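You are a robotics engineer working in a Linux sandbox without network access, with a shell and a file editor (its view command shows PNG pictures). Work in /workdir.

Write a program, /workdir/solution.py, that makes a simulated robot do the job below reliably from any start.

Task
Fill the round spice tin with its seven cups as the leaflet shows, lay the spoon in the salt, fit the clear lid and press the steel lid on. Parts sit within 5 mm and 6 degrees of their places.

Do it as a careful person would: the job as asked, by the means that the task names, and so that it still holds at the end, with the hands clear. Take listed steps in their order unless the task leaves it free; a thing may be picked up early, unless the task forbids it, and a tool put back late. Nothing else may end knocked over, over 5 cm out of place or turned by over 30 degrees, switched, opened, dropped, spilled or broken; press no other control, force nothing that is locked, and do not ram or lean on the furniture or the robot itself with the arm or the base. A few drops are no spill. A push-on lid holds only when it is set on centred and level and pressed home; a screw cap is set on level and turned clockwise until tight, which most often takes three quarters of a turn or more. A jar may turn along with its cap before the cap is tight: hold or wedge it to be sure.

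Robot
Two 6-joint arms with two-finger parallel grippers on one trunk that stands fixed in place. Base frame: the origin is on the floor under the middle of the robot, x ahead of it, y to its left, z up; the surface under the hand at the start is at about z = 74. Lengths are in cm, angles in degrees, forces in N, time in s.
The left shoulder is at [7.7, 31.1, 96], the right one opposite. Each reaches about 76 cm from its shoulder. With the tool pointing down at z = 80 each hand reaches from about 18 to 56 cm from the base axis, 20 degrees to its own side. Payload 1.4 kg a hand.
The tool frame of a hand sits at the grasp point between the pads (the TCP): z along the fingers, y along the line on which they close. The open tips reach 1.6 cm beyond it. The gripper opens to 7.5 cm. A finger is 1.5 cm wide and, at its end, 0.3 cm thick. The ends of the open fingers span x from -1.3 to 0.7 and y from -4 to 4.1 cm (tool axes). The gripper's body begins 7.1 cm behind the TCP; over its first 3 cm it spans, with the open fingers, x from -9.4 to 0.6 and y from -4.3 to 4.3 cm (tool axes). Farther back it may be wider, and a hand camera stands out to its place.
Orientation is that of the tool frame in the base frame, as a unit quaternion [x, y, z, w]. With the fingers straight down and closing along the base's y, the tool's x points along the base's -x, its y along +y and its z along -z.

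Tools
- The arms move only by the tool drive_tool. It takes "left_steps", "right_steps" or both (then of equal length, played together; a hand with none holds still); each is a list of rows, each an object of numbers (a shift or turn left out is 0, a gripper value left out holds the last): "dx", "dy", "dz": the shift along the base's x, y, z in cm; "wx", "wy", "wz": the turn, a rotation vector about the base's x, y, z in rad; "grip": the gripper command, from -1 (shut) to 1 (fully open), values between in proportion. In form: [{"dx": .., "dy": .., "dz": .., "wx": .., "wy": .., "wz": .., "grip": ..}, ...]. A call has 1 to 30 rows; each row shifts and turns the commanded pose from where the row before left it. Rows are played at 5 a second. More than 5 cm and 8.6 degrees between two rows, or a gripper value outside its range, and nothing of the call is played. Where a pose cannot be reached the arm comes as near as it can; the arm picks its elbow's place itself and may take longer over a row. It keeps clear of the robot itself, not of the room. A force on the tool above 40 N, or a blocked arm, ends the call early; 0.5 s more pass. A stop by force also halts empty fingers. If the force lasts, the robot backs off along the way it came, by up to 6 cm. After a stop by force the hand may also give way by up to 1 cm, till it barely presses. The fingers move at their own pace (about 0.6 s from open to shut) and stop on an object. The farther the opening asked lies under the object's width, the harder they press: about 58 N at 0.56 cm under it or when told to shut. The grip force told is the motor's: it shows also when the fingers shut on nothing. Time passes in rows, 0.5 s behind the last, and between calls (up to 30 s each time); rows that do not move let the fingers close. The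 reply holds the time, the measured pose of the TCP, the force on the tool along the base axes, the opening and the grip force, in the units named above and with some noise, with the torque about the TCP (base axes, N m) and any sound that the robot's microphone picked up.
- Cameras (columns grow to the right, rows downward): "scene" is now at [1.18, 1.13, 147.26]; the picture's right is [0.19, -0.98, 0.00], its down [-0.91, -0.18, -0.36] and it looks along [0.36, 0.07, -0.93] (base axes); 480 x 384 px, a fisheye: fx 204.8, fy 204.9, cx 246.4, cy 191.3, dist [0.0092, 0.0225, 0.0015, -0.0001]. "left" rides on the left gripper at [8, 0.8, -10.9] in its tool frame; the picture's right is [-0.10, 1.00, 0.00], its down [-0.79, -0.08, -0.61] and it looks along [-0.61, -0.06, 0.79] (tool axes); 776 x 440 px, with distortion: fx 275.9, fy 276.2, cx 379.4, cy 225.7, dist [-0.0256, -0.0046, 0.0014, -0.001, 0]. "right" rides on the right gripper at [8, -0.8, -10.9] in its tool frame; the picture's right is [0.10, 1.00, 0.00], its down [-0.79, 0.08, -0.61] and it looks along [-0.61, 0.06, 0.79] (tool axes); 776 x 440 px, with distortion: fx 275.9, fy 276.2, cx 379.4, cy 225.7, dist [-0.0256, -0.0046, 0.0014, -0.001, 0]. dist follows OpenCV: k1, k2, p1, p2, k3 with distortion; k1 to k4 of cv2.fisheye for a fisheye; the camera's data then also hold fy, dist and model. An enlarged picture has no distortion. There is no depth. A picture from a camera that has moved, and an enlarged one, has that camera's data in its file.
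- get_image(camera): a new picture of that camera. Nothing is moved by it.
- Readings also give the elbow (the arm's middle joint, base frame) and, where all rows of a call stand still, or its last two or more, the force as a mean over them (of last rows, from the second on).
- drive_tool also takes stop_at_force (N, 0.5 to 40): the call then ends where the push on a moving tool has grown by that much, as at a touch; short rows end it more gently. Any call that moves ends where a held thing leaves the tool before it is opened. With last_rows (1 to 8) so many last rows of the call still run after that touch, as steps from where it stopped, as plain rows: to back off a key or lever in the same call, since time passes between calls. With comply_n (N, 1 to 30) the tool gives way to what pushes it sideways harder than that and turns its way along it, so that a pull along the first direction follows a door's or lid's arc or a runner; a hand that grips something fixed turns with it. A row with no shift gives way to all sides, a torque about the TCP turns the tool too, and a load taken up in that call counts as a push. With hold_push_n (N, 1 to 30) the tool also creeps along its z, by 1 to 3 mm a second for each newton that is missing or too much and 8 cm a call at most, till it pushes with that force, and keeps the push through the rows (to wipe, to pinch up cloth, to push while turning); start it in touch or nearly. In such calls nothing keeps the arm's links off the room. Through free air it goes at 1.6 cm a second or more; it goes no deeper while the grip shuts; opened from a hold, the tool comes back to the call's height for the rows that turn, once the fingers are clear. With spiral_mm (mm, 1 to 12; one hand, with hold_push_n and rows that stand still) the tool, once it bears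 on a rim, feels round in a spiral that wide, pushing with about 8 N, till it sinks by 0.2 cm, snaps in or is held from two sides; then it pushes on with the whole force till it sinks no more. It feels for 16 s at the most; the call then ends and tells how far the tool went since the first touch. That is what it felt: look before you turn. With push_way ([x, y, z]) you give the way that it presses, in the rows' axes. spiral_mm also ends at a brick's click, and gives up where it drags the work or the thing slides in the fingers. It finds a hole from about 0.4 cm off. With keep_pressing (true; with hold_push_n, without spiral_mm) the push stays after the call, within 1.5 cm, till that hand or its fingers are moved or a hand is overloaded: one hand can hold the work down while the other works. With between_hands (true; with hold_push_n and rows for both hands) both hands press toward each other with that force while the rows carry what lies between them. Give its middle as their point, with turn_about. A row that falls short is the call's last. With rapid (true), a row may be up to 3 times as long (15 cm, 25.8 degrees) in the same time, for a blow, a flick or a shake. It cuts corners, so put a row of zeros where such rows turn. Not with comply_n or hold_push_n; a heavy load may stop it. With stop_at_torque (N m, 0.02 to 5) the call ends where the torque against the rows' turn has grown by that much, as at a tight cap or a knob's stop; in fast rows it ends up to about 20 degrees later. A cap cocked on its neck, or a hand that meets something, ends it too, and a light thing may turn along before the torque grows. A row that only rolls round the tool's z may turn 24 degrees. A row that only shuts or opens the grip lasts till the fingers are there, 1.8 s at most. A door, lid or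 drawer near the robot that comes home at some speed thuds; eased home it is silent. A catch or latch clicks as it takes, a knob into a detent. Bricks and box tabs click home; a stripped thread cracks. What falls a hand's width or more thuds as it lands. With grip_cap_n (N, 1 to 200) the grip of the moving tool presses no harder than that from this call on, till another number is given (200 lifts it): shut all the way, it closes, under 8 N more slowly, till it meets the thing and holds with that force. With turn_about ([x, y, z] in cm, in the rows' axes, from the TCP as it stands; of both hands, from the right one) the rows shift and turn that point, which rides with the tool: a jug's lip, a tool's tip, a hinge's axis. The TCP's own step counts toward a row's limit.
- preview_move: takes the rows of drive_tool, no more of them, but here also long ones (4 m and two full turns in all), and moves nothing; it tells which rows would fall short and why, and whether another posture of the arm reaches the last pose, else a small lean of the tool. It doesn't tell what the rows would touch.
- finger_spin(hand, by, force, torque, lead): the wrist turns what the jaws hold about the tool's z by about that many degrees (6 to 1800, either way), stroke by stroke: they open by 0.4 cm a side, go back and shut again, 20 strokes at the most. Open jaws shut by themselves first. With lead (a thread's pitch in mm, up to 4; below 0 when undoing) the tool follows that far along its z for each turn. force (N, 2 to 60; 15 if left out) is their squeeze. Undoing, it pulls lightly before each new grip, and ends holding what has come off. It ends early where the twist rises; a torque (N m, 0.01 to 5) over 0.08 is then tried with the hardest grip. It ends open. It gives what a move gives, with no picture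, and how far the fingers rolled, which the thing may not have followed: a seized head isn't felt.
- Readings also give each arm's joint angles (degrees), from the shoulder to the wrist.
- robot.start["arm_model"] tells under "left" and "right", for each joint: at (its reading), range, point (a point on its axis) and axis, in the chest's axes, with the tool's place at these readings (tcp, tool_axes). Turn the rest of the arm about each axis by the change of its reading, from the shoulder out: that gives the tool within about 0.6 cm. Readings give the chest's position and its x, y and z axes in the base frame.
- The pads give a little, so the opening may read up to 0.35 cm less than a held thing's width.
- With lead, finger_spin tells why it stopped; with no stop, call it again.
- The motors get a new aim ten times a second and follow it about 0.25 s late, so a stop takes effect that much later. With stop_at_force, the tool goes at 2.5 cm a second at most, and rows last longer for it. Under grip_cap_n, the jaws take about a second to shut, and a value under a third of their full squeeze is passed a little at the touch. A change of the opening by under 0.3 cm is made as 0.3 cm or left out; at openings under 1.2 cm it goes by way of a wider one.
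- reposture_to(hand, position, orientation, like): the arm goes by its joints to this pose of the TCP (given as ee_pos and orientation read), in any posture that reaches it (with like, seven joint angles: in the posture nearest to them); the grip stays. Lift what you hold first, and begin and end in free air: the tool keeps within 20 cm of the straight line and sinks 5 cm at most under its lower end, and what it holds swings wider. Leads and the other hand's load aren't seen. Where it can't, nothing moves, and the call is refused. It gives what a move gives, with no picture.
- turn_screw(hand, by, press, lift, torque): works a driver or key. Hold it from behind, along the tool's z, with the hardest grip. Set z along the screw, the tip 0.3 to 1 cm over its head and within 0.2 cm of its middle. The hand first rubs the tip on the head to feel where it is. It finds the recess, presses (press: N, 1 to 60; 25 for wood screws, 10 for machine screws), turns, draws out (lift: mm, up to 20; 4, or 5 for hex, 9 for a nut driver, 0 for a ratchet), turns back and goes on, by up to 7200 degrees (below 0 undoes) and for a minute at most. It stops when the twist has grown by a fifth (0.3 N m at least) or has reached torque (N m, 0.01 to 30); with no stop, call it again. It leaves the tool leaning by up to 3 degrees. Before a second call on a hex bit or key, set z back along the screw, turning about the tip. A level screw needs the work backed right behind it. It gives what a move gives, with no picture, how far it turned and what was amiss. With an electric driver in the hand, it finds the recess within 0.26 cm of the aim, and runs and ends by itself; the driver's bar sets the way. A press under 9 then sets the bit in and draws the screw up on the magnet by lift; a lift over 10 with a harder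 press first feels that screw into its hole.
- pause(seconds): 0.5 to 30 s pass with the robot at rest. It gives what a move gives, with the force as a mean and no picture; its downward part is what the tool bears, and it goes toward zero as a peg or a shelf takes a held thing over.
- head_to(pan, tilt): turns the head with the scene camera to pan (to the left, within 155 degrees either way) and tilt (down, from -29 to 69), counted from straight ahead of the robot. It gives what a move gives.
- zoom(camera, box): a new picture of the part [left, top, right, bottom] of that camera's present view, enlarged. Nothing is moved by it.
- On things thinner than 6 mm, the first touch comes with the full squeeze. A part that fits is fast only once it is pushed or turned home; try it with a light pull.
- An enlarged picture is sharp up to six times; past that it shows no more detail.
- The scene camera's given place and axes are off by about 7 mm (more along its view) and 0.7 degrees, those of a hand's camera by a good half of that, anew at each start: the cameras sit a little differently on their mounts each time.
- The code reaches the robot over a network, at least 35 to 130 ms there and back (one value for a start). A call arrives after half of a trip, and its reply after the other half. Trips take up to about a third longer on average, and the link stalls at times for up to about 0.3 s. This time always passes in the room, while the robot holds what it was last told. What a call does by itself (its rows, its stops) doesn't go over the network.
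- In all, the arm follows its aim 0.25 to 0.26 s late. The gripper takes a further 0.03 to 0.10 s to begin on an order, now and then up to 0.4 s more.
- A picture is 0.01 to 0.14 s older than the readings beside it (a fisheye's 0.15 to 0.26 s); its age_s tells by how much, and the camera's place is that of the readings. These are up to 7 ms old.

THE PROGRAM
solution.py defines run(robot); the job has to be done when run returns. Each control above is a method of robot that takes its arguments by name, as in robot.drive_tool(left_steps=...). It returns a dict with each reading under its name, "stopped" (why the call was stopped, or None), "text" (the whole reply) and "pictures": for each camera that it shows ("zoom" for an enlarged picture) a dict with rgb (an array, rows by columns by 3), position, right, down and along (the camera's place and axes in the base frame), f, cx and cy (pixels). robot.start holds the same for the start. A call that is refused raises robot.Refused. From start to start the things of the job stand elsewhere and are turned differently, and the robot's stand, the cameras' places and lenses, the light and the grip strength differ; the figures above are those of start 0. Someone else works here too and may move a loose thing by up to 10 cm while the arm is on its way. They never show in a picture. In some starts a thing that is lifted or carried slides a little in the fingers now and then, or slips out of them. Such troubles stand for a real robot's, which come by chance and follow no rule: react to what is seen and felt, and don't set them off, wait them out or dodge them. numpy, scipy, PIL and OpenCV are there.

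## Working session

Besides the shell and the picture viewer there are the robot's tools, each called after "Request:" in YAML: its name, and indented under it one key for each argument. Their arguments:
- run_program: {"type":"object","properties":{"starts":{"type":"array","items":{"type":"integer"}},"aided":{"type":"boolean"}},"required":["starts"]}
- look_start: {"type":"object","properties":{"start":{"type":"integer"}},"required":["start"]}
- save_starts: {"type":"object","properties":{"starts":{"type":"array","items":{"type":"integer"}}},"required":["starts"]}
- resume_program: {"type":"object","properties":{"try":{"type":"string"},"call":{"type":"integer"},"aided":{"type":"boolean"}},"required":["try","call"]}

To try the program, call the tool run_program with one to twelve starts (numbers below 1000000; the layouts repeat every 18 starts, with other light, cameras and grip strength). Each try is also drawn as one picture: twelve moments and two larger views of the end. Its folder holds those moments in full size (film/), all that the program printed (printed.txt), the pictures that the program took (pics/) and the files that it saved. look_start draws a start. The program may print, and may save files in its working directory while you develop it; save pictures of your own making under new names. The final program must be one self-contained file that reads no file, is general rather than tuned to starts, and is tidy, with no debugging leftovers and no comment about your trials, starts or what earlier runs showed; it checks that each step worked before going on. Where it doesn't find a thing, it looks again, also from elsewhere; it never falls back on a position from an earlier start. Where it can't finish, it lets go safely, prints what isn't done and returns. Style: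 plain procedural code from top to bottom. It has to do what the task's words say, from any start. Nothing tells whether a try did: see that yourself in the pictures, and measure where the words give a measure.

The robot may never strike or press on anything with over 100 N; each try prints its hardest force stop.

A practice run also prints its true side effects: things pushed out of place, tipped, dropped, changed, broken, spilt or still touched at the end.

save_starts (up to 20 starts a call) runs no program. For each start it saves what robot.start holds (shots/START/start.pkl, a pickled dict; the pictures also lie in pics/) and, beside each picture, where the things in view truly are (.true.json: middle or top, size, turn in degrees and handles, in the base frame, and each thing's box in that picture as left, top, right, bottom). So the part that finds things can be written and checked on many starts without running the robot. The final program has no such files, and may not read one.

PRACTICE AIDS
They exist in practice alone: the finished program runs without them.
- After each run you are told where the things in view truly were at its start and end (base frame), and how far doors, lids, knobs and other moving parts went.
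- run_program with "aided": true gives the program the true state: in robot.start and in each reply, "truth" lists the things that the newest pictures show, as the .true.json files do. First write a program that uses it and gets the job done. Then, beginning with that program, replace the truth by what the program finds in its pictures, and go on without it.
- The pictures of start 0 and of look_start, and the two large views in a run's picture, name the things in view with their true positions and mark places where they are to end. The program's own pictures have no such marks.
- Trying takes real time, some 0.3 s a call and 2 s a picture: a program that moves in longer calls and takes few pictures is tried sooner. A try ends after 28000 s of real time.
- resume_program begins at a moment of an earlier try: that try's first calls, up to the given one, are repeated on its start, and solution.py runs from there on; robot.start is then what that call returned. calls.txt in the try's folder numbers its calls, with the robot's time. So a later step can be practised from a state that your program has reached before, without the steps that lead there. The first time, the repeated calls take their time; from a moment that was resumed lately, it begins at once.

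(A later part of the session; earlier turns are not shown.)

```bash
cd /workdir && cat src/24_motion.py src/25_survey.py
```

```text
# ---------------------------------------------------------------- moving

def listen(w, reply):
    """Keep whether the steel lid was last heard to snap home or to pop off."""
    heard = reply.get("text", "").partition("heard:")[2]
    if "snap" in heard or "pop" in heard:
        w["snapped"] = heard.rfind("snap") > heard.rfind("pop")
    if heard: dbg("HEARD", heard[:60])  #DBG
    return reply


def note(w, reply):
    """Keep what a reply tells of both hands."""
    for hand in HANDS:
        w[hand].update(pos=np.array(reply[hand + "_ee_pos"]), gap=reply[hand + "_finger_gap"],
                       rot=Rotation.from_quat(reply[hand + "_orientation"]).as_matrix(),
                       push=reply[hand + "_ft_force"][2])
    w["reply"] = reply  #DBG
    return listen(w, reply)


def play_rows(w, arm, rows, **options):
    """Tells whether the rows ran through, stopped neither by force nor by the robot's own parts being in the way."""
    reply = note(w, w["robot"].drive_tool(**{arm["hand"] + "_steps": rows}, **options))
    stopped = reply["stopped"] or "would meet" in reply["text"] and "the arm would meet the robot itself"
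    if stopped:
        print("A move was cut short:", stopped)
        dbg("STOPPED", stopped, reply[arm["hand"] + "_ft_force"], arm["pos"], reply["text"].partition("out of reach")[2][:130])  #DBG
    return not stopped


def pose_of(arm):
    """Where the tool truly is: its reading, set right by what a camera last saw."""
    return arm["pos"] + arm["offset"], arm["tilt"] @ arm["rot"]


def as_read(arm, pos, rot):
    return pos - arm["offset"], arm["tilt"].T @ rot


def usual_offset(arm):
    return np.median(arm["offsets"], 0)


def forget_sightings(arm):
    """Go back to the usual error of the arm's readings, as before a move to another place."""
    arm.update(offset=usual_offset(arm), tilt=np.eye(3))


def move_between(pos, rot, next_pos, next_rot):
    return np.r_[next_pos - pos, turn_vector(next_rot @ rot.T)]


def rows_for(move, step):
    count = int(max(size(move[:3]) / step, size(move[3:]) / 0.12)) + 1
    return [dict(zip(("dx", "dy", "dz", "wx", "wy", "wz"), (move / count).tolist()))] * count


def drive(w, arm, path, step=2.5):
    """Lead the tool through poses as they would be read. Each joint is sent on by the slack that
    it must take up first. Tells whether the tool got through."""
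    rows, pos, rot = [], arm["pos"], arm["rot"]
    joints, slack = inverse(arm, pos, rot)[0], arm["slack"]
    for next_pos, next_rot in path:
        last, joints = joints, inverse(arm, next_pos, next_rot)[0]
        slack = np.clip(slack + 4 * (joints - last), -SLACK, SLACK)
        plain, sent = forward(arm, joints), forward(arm, joints + slack - arm["slack"])
        next_pos, next_rot = next_pos + sent[0] - plain[0], sent[1] @ plain[1].T @ next_rot
        move = move_between(pos, rot, next_pos, next_rot)
        rows += rows_for(move, step)
        pos, rot, arm["sent"] = next_pos, next_rot, arm["sent"] + move
    rows.append(STILL)
    done = all(play_rows(w, arm, rows[i:i + 30]) for i in range(0, len(rows), 30))
    arm["slack"] = np.clip(slack + joints - inverse(arm, arm["pos"], arm["rot"])[0], -SLACK, SLACK)
    arm["parked"] = False
    return done


def slacken(w, arm, before):
    """Take back what the arm was sent since an earlier state and hasn't followed, lest it spring on once free."""
    followed = move_between(before["pos"], before["rot"], arm["pos"], arm["rot"])
    dbg("SLACKEN", followed + before["sent"] - arm["sent"], "followed", followed)  #DBG
    play_rows(w, arm, rows_for(followed + before["sent"] - arm["sent"], 1.0) + [STILL])
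    dbg("   moved", move_between(before["pos"], before["rot"], arm["pos"], arm["rot"]) - followed)  #DBG
    arm["slack"] = before["slack"]


def off_by(arm, pos, rot):
    """How far the tool is from a pose; height counts for less, and a degree for 0.08 cm."""
    now_pos, now_rot = pose_of(arm)
    return max(size((pos - now_pos) * [1, 1, 0.4]), 0.08 * np.degrees(size(turn_vector(rot @ now_rot.T))))


def go(w, arm, pos, rot, within):
    """Go to a pose in free air, and make up for what the soft joints leave short."""
    for _ in range(5):
        if off_by(arm, pos, rot) < within:
            break
        if not drive(w, arm, [as_read(arm, pos, rot)]):
            return False
    dbg("go", _, pos - pose_of(arm)[0], "%.2f" % off_by(arm, pos, rot))  #DBG
    return True


def creep(w, arm, pos, rot, step=0.7):
    """Go straight to a pose in short steps, each set right by the readings. Ends where it is held up."""
    start = pose_of(arm)[0]
    count, way, short = int(size(pos - start) / step) + 1, unit(pos - start), 0.0
    for k in range(1, count + 1):
        aim, was_short = start + (pos - start) * k / count, short
        if not drive(w, arm, [as_read(arm, aim, rot)], step=1.0):
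            return False
        short = (aim - pose_of(arm)[0]) @ way
        dbg("  creep", aim - pose_of(arm)[0], np.array(w["reply"][arm["hand"] + "_ft_force"]))  #DBG
        lagging = was_short > 0.2 and short > max(0.45, was_short + 0.5 * size(pos - start) / count)
        if way[2] < 0 and (lagging or arm["push"] > 9):
            dbg("HELD UP", size(pos - pose_of(arm)[0]))  #DBG
            return False
    return True


def rise(w, arm, by, step=0.7):
    pos, rot = pose_of(arm)
    return creep(w, arm, pos + by * UP, rot, step)


def push_down(w, arm, force, rows, way=-UP):
    """Let the tool sink till it pushes with this force."""
    return play_rows(w, arm, [STILL] * rows, hold_push_n=force, push_way=way.tolist())


def within_reach(arm, pos, rot):
    """The pose, drawn toward the shoulder as far as the arm needs to reach it with ease.
    Where that would take it close to the trunk, it is pitched ahead instead."""
    out, steps = unit(level(pos - arm["shoulder"])), np.arange(0, 12, 0.25)[:, None]
    drawn = np.minimum(steps, max(pos[0] - TRUNK_X - 6, 0) / max(out[0], 0.1))
    places, rots = pos - drawn * out, turn(0.05 * (steps - drawn) * np.cross(out, UP)) @ rot
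    first = np.argmax(inverse(arm, places, rots)[1] > 4)
    return places[first], rots[first]


def yaw_of(rot):
    return bearing(rot[:, 1]) - 90


def clear_height(w, arm, pos, rot):
    """How high the tool must be to pass over the cups, the trunk and the tin, even if that has been moved.
    A load is carried no higher, so that it falls less far if it slips."""
    if not arm["loaded"]:
        return HIGH
    points = np.r_[outline_of(arm["hold"])[:, 0] @ rot.T - CUP_H * UP, BODY_POINTS @ rot.T]
    from_tin = np.linalg.norm(level(pos + points - w["tin"]["centre"]), axis=1)
    tops = np.interp(from_tin, (TIN_R + 10, TIN_R + 14), (TIN_H, BOARD_H + CUP_H))
    tops[pos[0] + points[:, 0] < TRUNK_X + 2] = TRUNK_H
    return TABLE_Z + 2.2 + (tops - points[:, 2]).max() - arm["offset"][2]


def travel(w, arm, pos, rot):
    """Rise clear of everything, swing round the shoulder and come down to a pose."""
    pos, rot = as_read(arm, pos, rot)
    ends, leans = [], []
    for p, r in ((arm["pos"], arm["rot"]), (pos, rot)):
        out = level(p - arm["shoulder"])
        ends.append([bearing(out), size(out), max(p[2], clear_height(w, arm, p, r)), wrap(yaw_of(r) - bearing(out))])
        leans.append(spin(-yaw_of(r)) @ r)
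    first, change, lean = np.array(ends[0]), np.diff(ends, axis=0)[0], turn_vector(leans[1] @ leans[0].T)
    count = int(max(abs(change[0]) / 3, abs(change[1]) / 2.3, abs(change[0] + change[3]) / 6.5, size(lean) / 0.1)) + 1
    path = []
    for part in np.linspace(0, 1, count + 1):
        way, out, z, yaw = first + part * change
        p, r = level(arm["shoulder"]) + out * heading(way), spin(way + yaw) @ turn(part * lean) @ leans[0]
        path.append(within_reach(arm, p + max(z, clear_height(w, arm, p, r)) * UP, r))
    return drive(w, arm, path + [within_reach(arm, pos, rot)], step=3.0)


def set_gap(w, arm, gap, force=20):
    play_rows(w, arm, [{"grip": float(np.clip(2 * gap / OPEN - 1, -1, 1))}] + [STILL] * 4, grip_cap_n=force)
    dbg("gap", gap, arm["gap"], w["reply"][arm["hand"] + "_gripper_force"], w["reply"][arm["hand"] + "_ft_force"])  #DBG


def park(w, arm):
    """Take an empty hand out of the head camera's view. Where it is held up, it first goes up and off the trunk."""
    side = np.sign(arm["shoulder"][1])
    for _ in range(3):
        if arm["parked"] or arm["loaded"]:
            break
        forget_sightings(arm)
        if travel(w, arm, np.array([14, 52 * side, 97]), tool_turn(70 * side, 0)):
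            set_gap(w, arm, OPEN)
            arm["parked"] = True
        else:
            drive(w, arm, [(arm["pos"] + [2, 0, 3], swing(arm["rot"][:, 2], -UP) @ arm["rot"])])


# ---------------------------------------------------------------- the head camera

def scene_view(w, points):
    head = w["lens"]["scene"]
    picture = zoom_on(w, "scene", head["position"], camera_axes(head), points)
    view = new_view(picture, picture["position"] - w["head_error"], camera_axes(picture))
    keep(view)  #DBG
    return view


def plan_view(eye, views):
    """The whole table, as a camera at the head's place would show it looking straight down."""
    x, y = np.mgrid[SURVEY_X[1]:SURVEY_X[0]:-0.09, SURVEY_Y[1]:SURVEY_Y[0]:-0.09]
    points, rgb = np.stack([x, y, 0 * x + 77], -1), np.zeros(x.shape + (3,), np.uint8)
    inmost = np.full(x.shape, -1e9)
    for view in views:
        px = project(view, points)
        inside = np.minimum(px, np.array(view["rgb"].shape[1::-1]) - px).min(-1)
        rgb[inside > inmost] = sample(view["rgb"], px)[inside > inmost]
        inmost = np.maximum(inside, inmost)
    picture = {"rgb": rgb, "f": (eye[2] - 77) / 0.09,
               "cx": (SURVEY_Y[1] - eye[1]) / 0.09, "cy": (SURVEY_X[1] - eye[0]) / 0.09}
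    return new_view(picture, eye, -np.eye(3)[[1, 0, 2]])


def at_height(view, px, z):
    """The point at this height that a pixel shows."""
    ray = np.r_[(px - view["middle"]) / view["f"], 1] @ view["axes"]
    return view["eye"] + ray * (z - view["eye"][2]) / ray[2]


def peaks(score, count, spacing):
    """The pixels where a map is highest, one from each hill."""
    score, found = score.copy(), []
    for _ in range(count):
        found.append(np.unravel_index(score.argmax(), score.shape)[::-1])
        cv2.circle(score, [int(v) for v in found[-1]], spacing, -9, -1)
    return np.array(found)


def likely_places(plan, kind, z, count, yaws=(0,)):
    """Where in the plan view a thing's outline, in one of these headings, meets most edges."""
    maps, middle, scores = widened(edge_maps(plan), 3), np.array([45, 10, z]), []
    maps = maps - 0.5 * np.array([cv2.blur(m, (21, 21)) for m in maps])
    pad = np.pad(maps, ((0, 0), (130, 130), (130, 130)))
    for yaw in yaws:
        outline = outline_of(new_thing(kind, middle, spin(yaw)))
        points, _, across = edges_of(plan, outline[::max(len(outline) // 40, 1)] * [[1], [1], [0]])
        spots = np.round((project(plan, points) - project(plan, middle)) / 2).astype(int) + 130
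        scores.append(sum(pad[way, v:v + maps.shape[1], u:u + maps.shape[2]]
                          for way, (u, v) in zip(way_of(across), spots)))
    return [new_thing(kind, at_height(plan, 2 * np.array([u, v]), z), spin(yaws[np.argmax([s[v, u] for s in scores])]))
            for u, v in peaks(np.max(scores, 0), count, 18)]


def slid_to(view, thing, z):
    """The thing, moved along the line of sight to this height."""
    return dict(thing, centre=at_height(view, project(view, thing["centre"]), z))


def tone_round(view, thing, radii):
    return tone_at(view, np.concatenate([circle(thing["centre"], thing["rot"][:, 2], r, 24) for r in radii]))


def on_wood(view, thing, radii):
    return tone_round(view, thing, radii)[1] < WOOD


def best_fit(view, guesses, limits, least):
    best = max((fit_thing(view, guess, limits) for guess in guesses), key=lambda t: t["cover"], default=None)
    return best if best and best["cover"] > least else None


def apart(a, b):
    return size(level(a - b))


def in_tin(w, place):
    return apart(place, w["tin"]["centre"]) < TIN_R


def beyond_board(w, places):
    """How far places lie outside the board's edge; below 0 they are on it."""
    return np.abs((places - w["board"]["centre"]) @ w["board"]["rot"][:, :2]).max(-1) - BOARD_HALF


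def ground_at(w, place):
    return TABLE_Z + BOARD_H * (beyond_board(w, place) < 0)


def bare_spots(w, plan):
    """Spots on the board, and on the table from its near corner to the tin, that show bare wood."""
    board, steps = w["board"], np.linspace(-1, 1, 5) * (BOARD_HALF - 4.5)
    tin_y = (w["tin"]["centre"] - board["centre"]) @ board["rot"][:, 1]
    spots = [[x, y, 0] for x in steps for y in steps]
    spots += [[1 - BOARD_HALF, y * np.sign(tin_y), -BOARD_H] for y in np.arange(BOARD_HALF + 5, abs(tin_y) + 5, 4)]
    spots = board["centre"] + spots @ board["rot"].T
    woods = [sample(plan["tones"], project(plan, circle(spot, UP, 3.6, 24))[None])[0, :, 1] < WOOD for spot in spots]
    return [spot for spot, wood in zip(spots, woods) if wood.mean() > 0.8]


def balance_light(plan, place):
    """Take the strength and the colour of the light out of the plan view, going by the table round a place."""
    points = np.array([circle(place, UP, radius, 40) for radius in range(12, 19)])
    table = np.median(sample(plan["rgb"], project(plan, points)), (0, 1))
    plan["tones"] = tones(plan["rgb"] * TABLE_RGB / np.maximum(table, 1))


def find_tin(w, plan):
    """Find the tin and the board; the tin's known height also tells how high the camera is."""
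    guesses = [guess for guess in likely_places(plan, "tin", TABLE_Z + TIN_H, 3)
               if "tin" not in w or apart(guess["centre"], w["tin"]["centre"]) < 13]
    tin = best_fit(plan, guesses, (1, 1, 2.5, 0, 0, 0), 0.45)
    if not tin:
        return False
    w["head_error"] = (tin["centre"][2] - TABLE_Z - TIN_H) * UP
    plan["eye"] = plan["eye"] - w["head_error"]
    w["tin"] = dict(tin, centre=tin["centre"] - w["head_error"])
    balance_light(plan, w["tin"]["centre"] - TIN_H * UP)
    guesses = [guess for guess in likely_places(plan, "board", TABLE_Z + BOARD_H, 3, range(-45, 45, 3))
               if on_wood(plan, guess, (4, 8, 12))]
    board = best_fit(plan, guesses[:1], (1, 1, 1, 0, 0, 3), 0.3)
    if board:
        w["board"] = slid_to(plan, board, TABLE_Z + BOARD_H)
        w["spots"] = bare_spots(w, plan)
    return bool(board)


def rim_in_sight(w, thing, eye):
    """As much of the rim of a thing in the tin as shows over the tin's wall."""
    rim, top = outline_of(thing), w["tin"]["centre"]
    passing = eye + (rim[:, 0] - eye) * (top[2] - eye[2]) / (thing["centre"][2] - eye[2])
    return rim[np.linalg.norm(passing - top, axis=1) < TIN_R - 0.3]


def fit_in_tin(w, view, thing, reach, depth):
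    """A thing that lies level in the tin, as the part of its rim that is in sight shows it."""
    rim = moved(rim_in_sight(w, thing, view["eye"]), np.eye(3), -thing["centre"])
    return dict(fit_thing(view, dict(thing, outline=rim), (reach, reach, depth, 0, 0, 0)), outline=thing["outline"])


def standing(w, plan, cup):
    """A cup that was roughly found, set upright on its ground unless the picture shows that it leans."""
    if not in_tin(w, cup["centre"]):
        if tilt_of(cup) > 7:
            return slid_to(plan, cup, TABLE_Z + BOARD_H / 2 + CUP_H)
        return slid_to(plan, new_thing("cup", cup["centre"]), ground_at(w, cup["centre"]) + CUP_H)
    upright = slid_to(plan, new_thing("cup", cup["centre"]), TABLE_Z + TIN_FLOOR + CUP_H)
    seen = fit_in_tin(w, plan, upright, 0.8, 0)
    dbg("   standing", "%.2f %.2f %.0f" % (cup["cover"], seen["cover"], tilt_of(cup)), seen["centre"] - w["tin"]["centre"])  #DBG
    if tilt_of(cup) > 7 and seen["cover"] < cup["cover"] - 0.2:
        return slid_to(plan, cup, upright["centre"][2] + 1)
    return seen


def misses(w, thing):
    """How often a hand's camera has looked in vain where a thing seems to be."""
    return sum(apart(thing["centre"], place) < 2 for place in w["in vain"])


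def find_cups(w, plan):
    """Find the seven cups by their rims and tell them apart by the colours of their spices."""
    cups = [fit_thing(plan, guess, (0.7, 0.7, 1.2, 22, 22, 0)) for guess in likely_places(plan, "cup", 78.4, 16)
            if in_tin(w, guess["centre"]) or on_wood(plan, guess, (3.5, 4.2))]
    seen = np.array([tone_round(plan, cup, (0.6, 1.2, 1.7)) for cup in cups]).reshape(-1, 3)
    doubt, cast = np.array([max(0.6 - cup["cover"], 0) for cup in cups]), ZERO
    for _ in range(3):
        errors = seen - np.array([SPICE_TONES[name] for name in CUPS])[:, None]
        costs = np.linalg.norm((errors - cast) * [0.4, 1, 1.5], axis=-1) + doubt + 0.02 * np.arange(len(cups))
        names, chosen = linear_sum_assignment(costs + [0.1 * misses(w, cup) for cup in cups])
        cast = np.median(errors[names, chosen], 0)
    dbg("cups", costs[names, chosen], chosen, np.array([cups[k]["cover"] for k in chosen]), cast)  #DBG
    w["cups"] = {CUPS[name]: standing(w, plan, cups[k]) for name, k in zip(names, chosen) if costs[name, k] < 0.65}
    return len(w["cups"]) == len(CUPS)


def grey_patches(view, place, count):
    """Points at the height of a place where the picture has grey patches the size of the spoon's bowl."""
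    scale = view["f"] / ((place - view["eye"]) @ view["axes"][2])
    blue = cv2.GaussianBlur(view["tones"][..., 1], (0, 0), 0.25 * scale)
    patches = cv2.morphologyEx(blue, cv2.MORPH_TOPHAT, np.ones((int(2.6 * scale) | 1,) * 2, np.uint8))
    patches = cv2.GaussianBlur(patches, (0, 0), 0.35 * scale)
    return [at_height(view, px, place[2]) for px in peaks(patches, count, int(1.5 * scale))]


def fit_spoon(view, bowls, yaws, depth):
    """The spoon with its bowl at one of these places, by its outline and by the grey within its bowl."""
    guesses = [new_thing("spoon", bowl, spin(yaw) @ turn([roll, 0, 0]))
               for bowl in bowls for yaw in yaws for roll in (-0.7, 0, 0.7)]
    spoons = [fit_thing(view, guess, (0.6, 0.6, depth, 24, 18, 18)) for guess in guesses]
    for spoon in spoons:
        out = heading(np.linspace(45, 315, 24)) @ spoon["rot"].T
        inside, outside = sample(view["tones"], project(view, spoon["centre"] + [0.8 * out, 1.35 * out]))[..., 1]
        spoon["cover"] = 0.7 * spoon["cover"] + 0.3 * np.clip((inside - outside) / 0.3, 0, 1).mean()
    best = max(spoons, key=lambda spoon: spoon["cover"], default=None)
    return best if best and best["cover"] > 0.55 else None


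def find_spoon(w, plan):
    """Find the spoon on the board or on the table round the board and the tin."""
    tin = w["tin"]["centre"]
    bowls = [bowl for bowl in grey_patches(plan, w["board"]["centre"] + 0.5 * UP, 90)
             if min(apart(bowl, tin), apart(at_height(plan, project(plan, bowl), tin[2]), tin)) > TIN_R + 0.8
             and (beyond_board(w, bowl) < 14 or apart(bowl, tin) < 24)
             and on_wood(plan, new_thing("spoon", bowl), (1.8, 2.4))
             and all(apart(bowl, cup["centre"]) > CUP_R + 2 for cup in w["cups"].values())]
    spoons = filter(None, (fit_spoon(plan, [bowl], range(0, 360, 30), 0.1) for bowl in bowls[:3]))
    w["spoon"] = max(spoons, default=None, key=lambda spoon: spoon["cover"] - 0.15 * misses(w, spoon))
    return bool(w["spoon"])


def find_lid(w, plan, kind):
    """Find a lid that lies outside the tin."""
    guesses = [guess for guess in likely_places(plan, kind, TABLE_Z + 0.5 + LIDS[kind]["top"], 4)
               if apart(guess["centre"], w["tin"]["centre"]) > 2 * TIN_R - 2]
    guesses = [guess for guess in guesses if has_knob(plan, guess, kind)]
    w[kind] = best_fit(plan, guesses, (1, 1, 1.5, 4, 4, 0), 0.5)
    return bool(w[kind])


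def has_knob(view, lid, kind):
    knob = dict(lid, centre=lid["centre"] + 0.6 * LIDS[kind]["knob"] * UP)
    return tone_round(view, knob, (0.3, 0.6))[0] < tone_round(view, knob, (2.5, 3.5))[0] - 0.2


def survey(w, find=None, *what):
    """Picture the whole table and find the tin and what is asked for; if need be, with the head turned."""
    for hand in HANDS:
        park(w, w[hand])
    for pan, tilt in HEAD_POSES:
        if w["head"] != (pan, tilt):
            w["robot"].head_to(pan=pan, tilt=tilt)
            w["robot"].pause(seconds=0.5)
            w["head"], w["lens"]["scene"] = (pan, tilt), w["robot"].get_image(camera="scene")["pictures"]["scene"]
        w["head_error"] = ZERO
        tiles = [scene_view(w, np.array([[x + a, y + b, 77.0] for a in (-1, 18, 37) for b in (-1, 18, 37)]))
                 for x in range(*SURVEY_X, 36) for y in range(*SURVEY_Y, 36)]
        del VIEWS[-8:]  #DBG
        plan = plan_view(tiles[0]["eye"], tiles)
        keep(plan)  #DBG
        if find_tin(w, plan) and (not find or find(w, plan, *what)):
            return True
        dbg("SURVEY FAILED")  #DBG
    return False
```

```bash
cd /workdir && cat src/30_hand.py src/40_plan.py src/50_handle.py
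```

```text
# ---------------------------------------------------------------- the hand's camera

def hand_view(w, arm, points):
    """An enlarged picture of these points by the hand's camera."""
    pos, rot = pose_of(arm)
    picture = zoom_on(w, arm["hand"], pos + rot @ arm["eye"], arm["axes"] @ rot.T, points)
    arm["rot"] = camera_axes(picture).T @ arm["axes"]
    arm["pos"] = picture["position"] - arm["rot"] @ arm["eye_as_read"]
    pos, rot = pose_of(arm)
    view = new_view(picture, pos + rot @ arm["eye"], arm["axes"] @ rot.T)
    keep(view)  #DBG
    return view


def finger_thickness(back):
    """How thick a finger is, this far back from its end."""
    return np.maximum(END_THICK + THICKENS * back, 0.42 * back - 0.2)


def finger_outline(gap):
    """The edges of both fingertips, in tool axes."""
    corners = np.array([[EDGE_X, gap / 2 + END_THICK + 1.6 * THICKENS, END_Z - 1.6],
                        [EDGE_X, gap / 2 + END_THICK, END_Z], [EDGE_X, gap / 2, END_Z],
                        [EDGE_X - END_WIDTH, gap / 2, END_Z], [EDGE_X - END_WIDTH - WIDENS, gap / 2, END_Z - 1]])
    one = np.concatenate([line(a, b, count) for a, b, count in zip(corners, corners[1:], (10, 6, 6, 6))])
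    return np.r_[one, one * [1, -1, 1]]


def sight_fingers(w, arm):
    """Find where the camera sits on the hand from the outline of the open fingertips."""
    pos, rot = pose_of(arm)
    outline = finger_outline(arm["gap"])
    points = outline[:, 0]
    view = hand_view(w, arm, pos + np.r_[points * [1, 1.35, 1] + [1.5, 0, 1], points - [1.5, 0, 1]] @ rot.T)
    view.update(eye=arm["eye_as_read"], axes=arm["axes"], tones=cv2.GaussianBlur(view["tones"], (0, 0), 1.0))
    across = unit(project(view, points + 0.01 * outline[:, 1]) - project(view, points))[:, ::-1] * [2.5, -2.5]
    arm["fingers"].append((view, points, across))

    def score(shifts):
        total = 0
        for seen, edge, out in arm["fingers"]:
            px = project(seen, edge - shifts[:, None])
            step = np.linalg.norm(sample(seen["tones"], px + out) - sample(seen["tones"], px - out), axis=-1)
            total = total + (step / (step + 0.6)).mean(1)
        return total

    shift = climb(score, [1.3, 1.3, 1.3])
    arm["eye"] = arm["eye_as_read"] + shift
    view["marks"].append((project(view, points - shift) - view["middle"], np.ones(len(points), bool)))  #DBG
    dbg("fingers", arm["hand"], shift, score(shift[None]) / len(arm["fingers"]))  #DBG


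def correct(arm, seen, known):
    """Set the hand's pose right: what seemed to lie at one pose lies at another."""
    fix = known["rot"] @ seen["rot"].T
    dbg("   fix", (known["centre"] - seen["centre"]), np.degrees(turn_vector(fix)), "cover %.2f" % seen.get("cover", 0))  #DBG
    arm["offset"] = known["centre"] + fix @ (pose_of(arm)[0] - seen["centre"]) - arm["pos"]
    arm["tilt"] = fix @ arm["tilt"]


def camera_over(arm, thing):
    """How high the hand's camera is over the plane of a thing's top."""
    pos, rot = pose_of(arm)
    return (pos + rot @ arm["eye"] - thing["centre"]) @ thing["rot"][:, 2]


def locate(w, arm, thing, reach, tilt):
    """Tie the hand's pose to a thing whose place is known. Tells whether the thing was seen; an outline
    that is fitted edge-on doesn't count, since any straight edge bears it out."""
    limits = np.r_[reach, reach, 0.7 * reach + 0.1, tilt * thing["turns"]]
    seen = fit_thing(hand_view(w, arm, around(thing, limits)), thing, limits)
    if seen["cover"] <= thing["least"] or camera_over(arm, seen) < 0.8:
        dbg("NOT SEEN", seen["cover"], seen["centre"] - thing["centre"], camera_over(arm, seen))  #DBG
        return False
    correct(arm, seen, thing)
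    return True


def tin_and_cups(w, arm):
    """The tin's rim and as much of its cups' rims as the hand's camera can see, as one thing."""
    pos, rot = pose_of(arm)
    tin, eye = w["tin"], pos + rot @ arm["eye"]
    rims = [rim_in_sight(w, cup, eye) for cup in w["cups"].values() if in_tin(w, cup["centre"])]
    ring_begun = any(apart(rim[:, 0].mean(0), tin["centre"]) > CUP_R for rim in rims if len(rim) > 15)
    return dict(tin, outline=moved(np.concatenate([outline_of(tin)] + rims), np.eye(3), -tin["centre"]), least=0.44,
                turns=np.array([1, 1, ring_begun]))


def held_thing(arm):
    pos, rot = pose_of(arm)
    return dict(arm["hold"], centre=pos + rot @ arm["hold"]["centre"], rot=rot @ arm["hold"]["rot"])


def holding(arm):
    return arm["loaded"] and abs(arm["gap"] + 0.1 - arm["hold"]["width"]) < 0.4


def behind_fingers(arm, points):
    """Which points, given in tool axes, the fingers hide from the hand's camera or all but touch."""
    rays = points + np.linspace(0, 0.6, 60)[:, None, None] * (arm["eye"] - points)
    inset, out, back = EDGE_X - rays[..., 0], np.abs(rays[..., 1]) - arm["gap"] / 2, END_Z - rays[..., 2]
    return ((back > 0) & (inset > 0) & (inset < END_WIDTH + WIDENS * back)
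            & (out > -0.1) & (out < finger_thickness(back))).any(0)


def sight_held(w, arm):
    """See how the thing lies in the fingers, if need be by a wider search. Tells whether it is there."""
    if not holding(arm):
        return False
    for limits in (arm["hold"]["slides"], 2 * arm["hold"]["slides"]):
        view = hand_view(w, arm, around(held_thing(arm), limits))
        pos, rot = pose_of(arm)
        seen = fit_thing(view, held_thing(arm), limits, lambda points: behind_fingers(arm, (points - pos) @ rot))
        dbg("   held", (seen["centre"] - pos) @ rot - arm["hold"]["centre"], np.degrees(turn_vector(arm["hold"]["rot"].T @ rot.T @ seen["rot"])), "cover %.2f" % seen["cover"], arm["gap"])  #DBG
        if seen["cover"] > seen["least_held"]:
            arm["hold"] = dict(seen, centre=(seen["centre"] - pos) @ rot, rot=rot.T @ seen["rot"])
            break
    return True


# ---------------------------------------------------------------- choosing a grip
# A hold is a thing as it lies in a hand's tool axes. A station is a place where a thing is taken or
# set down: its "centre", the "turns" that it may have there and the fingers' "spare" opening.
# A station in or on the tin also has the thing's final "place".

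def new_hold(kind, hand, width, pitch, point, yaw=0, at=ZERO, odd=0):
    """The hold with this point of the tool at a point of the thing, and the tool so pitched and turned.
    odd: how much room, in cm, it must gain to be worth choosing."""
    rot = tool_turn(yaw, pitch).T
    return dict(new_thing(kind, point - rot @ at, rot), hand=hand, width=width, pivot=at,
                odd=odd + ((pitch - 15) / 80) ** 2)


def new_station(centre, turns, spare):
    return {"centre": centre, "turns": np.reshape(turns, (-1, 3, 3)), "spare": spare}


def grip_point(pitch, inset, depth):
    """The point, in tool axes, that lies depth above the fingers' ends and inset from their straight edge."""
    return np.array([EDGE_X - inset, 0, END_Z]) + depth * UP @ tool_turn(0, pitch)


def tool_pose(hold, centre, rot):
    """The tool's pose that has a held thing at this pose."""
    tool = rot @ hold["rot"].T
    return centre - tool @ hold["centre"], tool


def any_heading(rot):
    return swing(UP, rot[:, 2]) @ np.array([spin(yaw) for yaw in range(-180, 180, 5)])


def finger_points(gap):
    """Points on the outer faces of both fingers."""
    return np.array([[x, side * (gap / 2 + finger_thickness(back)), END_Z - back]
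                     for back in (0, 0.45, 0.9, 1.3, 1.8, 2.3, 2.7, 3.1, 3.6, 4.4, 5.5, 7) for side in (-1, 1)
                     for x in np.linspace(EDGE_X, EDGE_X - max(END_WIDTH + WIDENS * back, 1.5), 3 if back < 2 else 5)])


CAMERA_POINTS = [[x, y, z] for x in (7.3, 10.1) for y in (-2, 0, 2) for z in (-13.2, -11.8, -10.4)]
BODY_POINTS = np.array([[x, y, z] for x in (-9.4, -6, -3, 0.6) for y in (-4.3, 0, 4.3) for z in (-7.1, -10, -13)]
                       + CAMERA_POINTS)


def obstacles(w, at):
    """What the hand must miss near a place: (top's centre, inner radius, outer radius, margin).
    A wall round the place counts as thick, so that no finger can straddle it."""
    within = in_tin(w, at)
    things = [(w["tin"]["centre"], TIN_R - 0.18, TIN_R, 0.1 if within else 0.8)]
    things += [(cup["centre"] + CUP_R * size(level(cup["rot"][:, 2])) * UP, CUP_R - CUP_WALL, CUP_R,
                0 if within and in_tin(w, cup["centre"]) else 0.6) for cup in w["cups"].values()]
    return [(top, inner, outer + 1.5, margin) if apart(top, at) < outer else (top, -9, outer, margin)
            for top, inner, outer, margin in things if apart(top, at) < outer + 17]


def distance_to(beside, above, margin):
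    return (np.where((beside > 0) & (above > 0), np.hypot(beside, above), np.maximum(beside, above)) - margin).min(1)


def ease(w, arm, pos, rot, hand, things):
    """How much room, in cm, each pose leaves to the things, the trunk and the ends of the arm's reach.
    The robot keeps the gripper's long side farthest off the trunk, and the camera must see past the trunk."""
    error = usual_offset(arm)
    reach = np.minimum(inverse(arm, pos - error, rot)[1], inverse(arm, pos - error + 5 * UP, rot)[1] + 3)
    result, near = (reach - 8) / 30 - 9 * (reach < 1), reach >= 1
    points = np.float32(pos[near, None] + hand @ rot[near].transpose(0, 2, 1))
    height, ahead = points[..., 2] - TABLE_Z, points[..., 0] - error[0] - TRUNK_X
    rooms = [result[near], height[:, -len(BODY_POINTS):].min(1) - BOARD_H - 1, height.min(1) + 0.4,
             distance_to(beyond_board(w, points), height - BOARD_H, -0.4),
             distance_to(ahead, height - TRUNK_H, 1.5 - np.minimum(hand[:, 0], 0) / 6) / 3,
             (ahead[:, -len(CAMERA_POINTS):].min(1) + 1.5) / 3]
    for top, inner, outer, margin in things:
        out = np.hypot(points[..., 0] - top[0], points[..., 1] - top[1])
        rooms.append(distance_to(np.maximum(out - outer, inner - out), points[..., 2] - top[2], margin))
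    result[near] = np.min(rooms, 0)
    return result


def rate(w, holds, station):
    """The station, with the room that each hold leaves in each turn, and with each hold's best turn."""
    things, rooms, best = obstacles(w, station["centre"]), [], []
    for hold in holds:
        arm, hand = w[hold["hand"]], np.r_[finger_points(hold["width"] + station["spare"]), BODY_POINTS]
        pos, rot = tool_pose(hold, station["centre"], station["turns"])
        rooms.append(ease(w, arm, pos, rot, hand, things))
        straight_wrist = rot[:, :, 1] @ np.cross(UP, unit(pos[0] - arm["shoulder"]))
        best.append(np.argmax(np.minimum(rooms[-1], 0.8) + straight_wrist / 50))
    rooms = np.array(rooms)
    return dict(station, rooms=rooms, room=np.minimum(rooms[range(len(holds)), best], 0.6), rots=station["turns"][best])


def free_stops(w, radius, height, spare):
    """Stations where a thing of this radius and height can stand clear of the others."""
    others = [(cup["centre"], CUP_R) for cup in w["cups"].values()] + [(w["tin"]["centre"], TIN_R)]
    if w["spoon"]:
        others.append((w["spoon"]["centre"], HANDLE_END))
    return [new_station(spot + height * UP, any_heading(np.eye(3)), spare) for spot in w["spots"]
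            if all(apart(spot, centre) > radius + r + 1.8 for centre, r in others)]


def best_move(holds, start, end):
    """The hold that leaves most room at both of two rated stations, with those stations and that room."""
    room = np.minimum(start["room"], end["room"])
    k = np.argmax(room + 2 * np.minimum(room, 0) - [hold["odd"] for hold in holds])
    return {"hold": holds[k], "room": room[k],
            "start": dict(start, rot=start["rots"][k]), "end": dict(end, rot=end["rots"][k])}


def plan_move(w, holds, start, end, stops):
    """The move from start to end or, if no one grip suits both, to the best stop on the way.
    Grips like one that has failed at this start count for less. A tight start is no reason for a tight end."""
    failed = [hold for hold, centre in w["failed"] if apart(centre, start["centre"]) < 1]
    start, end = rate(w, holds, start), rate(w, holds, end)
    start["room"] -= [0.4 * sum(hold["hand"] == bad["hand"] and size(hold["rot"] - bad["rot"]) < 0.3 for bad in failed)
                      for hold in holds]
    start["room"] -= min(start["room"].max(), 0)
    move = best_move(holds, start, end)
    room = move["room"] + 0.1
    if room < min(start["room"].max(), end["room"].max(), 0.3):
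        for stop in sorted(stops, key=lambda stop: apart(stop["centre"], end["centre"])):
            stop = rate(w, holds, stop)
            if holds[0]["turns"][2]:
                legs = [np.minimum(stop["rooms"], other["room"][:, None]).max(0) for other in (start, end)]
                suits = sum(np.roll(np.minimum(*legs), k) for k in range(-4, 5))
                stop = rate(w, holds, dict(stop, turns=stop["turns"][[suits.argmax()]]))
            first = best_move(holds, start, stop)
            least = np.sort([first["room"], best_move(holds, stop, end)["room"]]) @ [0.9, 0.1]
            if least > room:
                move, room = first, least + 0.03
    return move


# ---------------------------------------------------------------- taking and setting down

def pose_over(arm, station, height):
    return tool_pose(arm["hold"], station["centre"] + height * UP, station["rot"])


def too_far(arm, station):
    """Whether the stretched arm would fall clearly short of a station."""
    pos, rot = as_read(arm, *pose_over(arm, station, 0))
    dbg("   reach", size(forward(arm, inverse(arm, pos, rot)[0])[0] - pos), inverse(arm, pos, rot)[1])  #DBG
    return size(forward(arm, inverse(arm, pos, rot)[0])[0] - pos) > 0.6


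def settle(w, arm, station, height, within, look):
    """Look and set the hand right till it is at this height over a station. Gives up where that does
    no good, as when the hand pushes the thing that it steers by."""
    for looks in range(4):
        if not look(height) or too_far(arm, station):
            return False
        off = off_by(arm, *pose_over(arm, station, height))
        dbg("stage", height, off, "est", held_thing(arm)["centre"])  #DBG
        truth(w)  #DBG
        if off < 1.4 * within:
            break
        if looks and off > 0.35 + 2 * within or not go(w, arm, *pose_over(arm, station, height), within):
            return False
    return True


def approach(w, arm, station, stages, look):
    """Come down to a station in stages (height, accuracy), settling at each."""
    if too_far(arm, station):
        return False
    for height, within in stages:
        pos, rot = pose_over(arm, station, height)
        above = pos + UP * max(pose_of(arm)[0][2] - pos[2], 0)
        if not (go(w, arm, above, rot, 2 * within) and creep(w, arm, pos, rot, 0.7 + height / 5)
                and settle(w, arm, station, height, within, look)):
            return False
    return True


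def locate_nearby(w, arm, thing):
    """Tie the hand's pose anew to a thing that it has come close to, as long as the camera looks down on it."""
    return camera_over(arm, thing) < 2.5 or locate(w, arm, thing, 0.8, 4) or locate(w, arm, thing, 2.0, 8)


def look_into_tin(w, arm, rot):
    """Bring the hand over the tin, where its camera sees the whole rim, and find the tin."""
    if not travel(w, arm, w["tin"]["centre"] - rot[:, 2] * 7.5 / -rot[2, 2], rot):
        return False
    if not locate(w, arm, tin_and_cups(w, arm), 3.5, 8):
        return False
    arm["offsets"].append(arm["offset"])
    return True


def lies_inside(w, thing):
    return in_tin(w, thing["centre"]) and thing["centre"][2] < w["tin"]["centre"][2] - 0.5


def feel_ground(w, arm, thing):
    """A small thing's picture tells its distance poorly. Touch the ground beside it with the open
    fingers, and set the hand's pose right along the line of sight."""
    pos, rot = pose_of(arm)
    sight = unit(thing["centre"] - pos - rot @ arm["eye"])
    push_down(w, arm, 2, 16)
    pos, rot = pose_of(arm)
    tips = pos + finger_points(arm["gap"]) @ rot.T
    grounds = [TABLE_Z + BOARD_H * (beyond_board(w, tips) < edge) for edge in (-0.4, 0.4)]
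    error = min(((tips[:, 2] - ground).min() for ground in grounds), key=abs)
    dbg("FELT", error, (sight * sight[2] + 0.1 * UP) / (sight[2] ** 2 + 0.1), w["reply"][arm["hand"] + "_ft_force"])  #DBG
    if abs(error) < 1.3:
        arm["offset"] = arm["offset"] - error * (sight * sight[2] + 0.1 * UP) / (sight[2] ** 2 + 0.1)
    rise(w, arm, 1.0, 0.5)


def reach_for(w, move, thing):
    """Bring the open fingers to either side of a thing. Tells whether they got there."""
    station, arm, inside = move["start"], w[move["hold"]["hand"]], lies_inside(w, thing)
    arm["hold"] = move["hold"]
    pos, rot = pose_over(arm, station, 0)
    park(w, w[arm["other"]])
    if not (look_into_tin(w, arm, rot) if inside else travel(w, arm, pos + 7 * UP, rot)):
        return False
    if len(arm["fingers"]) < 4 and arm["gap"] > OPEN - 0.3:
        sight_fingers(w, arm)
    if not (inside or locate(w, arm, thing, 3.5, 9)):
        w["in vain"].append(thing["centre"])
        return False
    set_gap(w, arm, arm["hold"]["width"] + station["spare"])
    if not approach(w, arm, station, ((4.4, 0.1), (1.7, 0.1)) if inside else ((3.5, 0.3), (1.6, 0.12)),
                    lambda height: locate_nearby(w, arm, tin_and_cups(w, arm) if inside else thing)):
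        return False
    if station.get("by_touch"):
        feel_ground(w, arm, thing)
        go(w, arm, pos + 0.6 * UP, rot, 0.08)
        creep(w, arm, pos + 0.15 * UP, rot)
    arm["offsets"].append(arm["offset"])
    creep(w, arm, pos, rot)
    if pose_of(arm)[0][2] < pos[2] - 0.45:
        go(w, arm, pos, rot, 0.1)
    miss = (pos - pose_of(arm)[0]) @ rot
    arm["hold"] = dict(arm["hold"], centre=arm["hold"]["centre"] + miss * [1, 0, 1])
    return size(miss) < 0.6


def take(w, move, thing, force):
    """Grip a thing and lift it clear. Tells whether the hand holds it."""
    arm, inside = w[move["hold"]["hand"]], lies_inside(w, thing)
    w["failed"].append((move["hold"], thing["centre"]))
    if not reach_for(w, move, thing):
        return False
    set_gap(w, arm, 0, force)
    arm.update(loaded=True, source=move["start"])
    truth(w)  #DBG
    if not (holding(arm) and rise(w, arm, 1.4) and rise(w, arm, 6 if inside else 3, 1.5)):
        return False
    truth(w)  #DBG
    w["failed"] = []
    if not inside:
        forget_sightings(arm)
    return sight_held(w, arm)


def let_go(w, arm, station):
    """Open the fingers and draw the hand straight up."""
    if arm["loaded"]:
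        arm["loaded"] = False
        set_gap(w, arm, arm["hold"]["width"] + station["spare"])
    truth(w)  #DBG
    if arm["pos"][2] < HIGH - 4:
        rise(w, arm, 1.4)
        rise(w, arm, HIGH - 3.5 - arm["pos"][2], 1.5)
    truth(w)  #DBG


def set_in_tin(w, arm, station, stages, lead=ZERO):
    """Lower the held thing to just above its place in the tin, or as near as the fingers find room.
    It comes down from a point that lies lead beside the place. Tells whether it got there."""
    def look(height):
        return locate_nearby(w, arm, tin_and_cups(w, arm)) and (height < stages[-1][0] + 0.1 or sight_held(w, arm))

    if not (look_into_tin(w, arm, pose_over(arm, station, 0)[1]) and sight_held(w, arm)):
        return False
    short, rated = max(((short, rate(w, [arm["hold"]], dict(station, centre=station["place"] + short * UP)))
                        for short in np.arange(0.15, 1.4, 0.1)),
                       key=lambda option: min(option[1]["room"][0], 0.25) - 0.1 * option[0])
    station = dict(station, centre=station["place"], rot=rated["rots"][0])
    dbg("room now", rated["room"][0], "short", short, bearing(station["rot"][:, 0]))  #DBG
    if rated["room"][0] < -0.3 or not approach(w, arm, dict(station, centre=station["place"] + lead), stages, look):
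        return False
    pos, rot = pose_over(arm, station, short)
    if creep(w, arm, pos, rot, 0.5):
        settle(w, arm, station, short, 0.08, look)
    dbg("down", pose_of(arm)[0] - pos, "est", held_thing(arm)["centre"])  #DBG
    truth(w)  #DBG
    return pose_of(arm)[0][2] - pos[2] < 0.45


def set_on_ground(w, arm, station):
    """Stand the held thing at a free spot, feeling for the ground. Tells whether it is down."""
    forget_sightings(arm)
    if travel(w, arm, *pose_over(arm, station, 2.2)) and holding(arm):
        push_down(w, arm, 2, 16)
    dbg("ground", pose_of(arm)[0] - pose_over(arm, station, 0)[0], w["reply"]["text"][:200].replace("\n", "|"))  #DBG
    truth(w)  #DBG
    return not holding(arm) or pose_of(arm)[0][2] < pose_over(arm, station, 1.7)[0][2]


def find_tin_again(w, arm):
    """Carry the load aside and look for the tin, which may have been moved. Tells how far it went."""
    before, side = w["tin"]["centre"], np.sign(arm["shoulder"][1])
    inside = [cup for cup in w["cups"].values() if in_tin(w, cup["centre"])]
    aside, rot = before + [-8, 30 * side, 10], pose_of(arm)[1]
    rise(w, arm, max(HIGH - 2 - arm["pos"][2], 0.1))
    travel(w, arm, aside, spin(bearing(aside - arm["shoulder"]) - yaw_of(rot)) @ rot)
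    survey(w)
    for cup in inside:
        cup["centre"] = cup["centre"] + w["tin"]["centre"] - before
    dbg("TIN AGAIN", w["tin"]["centre"] - before)  #DBG
    return w["tin"]["centre"] - before


def deliver(w, move, stops, put, *how):
    """Set the held thing down where the move ends; if that fails, on the roomiest free spot. Then let go."""
    arm, end = w[move["hold"]["hand"]], move["end"]
    for _ in range(2 * ("place" in end)):
        if put(w, arm, end, *how) or not holding(arm):
            return let_go(w, arm, end)
        shift = find_tin_again(w, arm)
        end = dict(end, centre=end["centre"] + shift, place=end["place"] + shift)
    if "place" in end or rate(w, [arm["hold"]], end)["room"][0] < -0.4 or not set_on_ground(w, arm, end):
        dbg("FALLBACK")  #DBG
        end = max((rate(w, [arm["hold"]], stop) for stop in stops or [move["start"]]),
                  key=lambda stop: stop["room"][0] + apart(stop["centre"], w["tin"]["centre"]) / 50)
        set_on_ground(w, arm, dict(end, rot=end["rots"][0]))
    let_go(w, arm, end)
```

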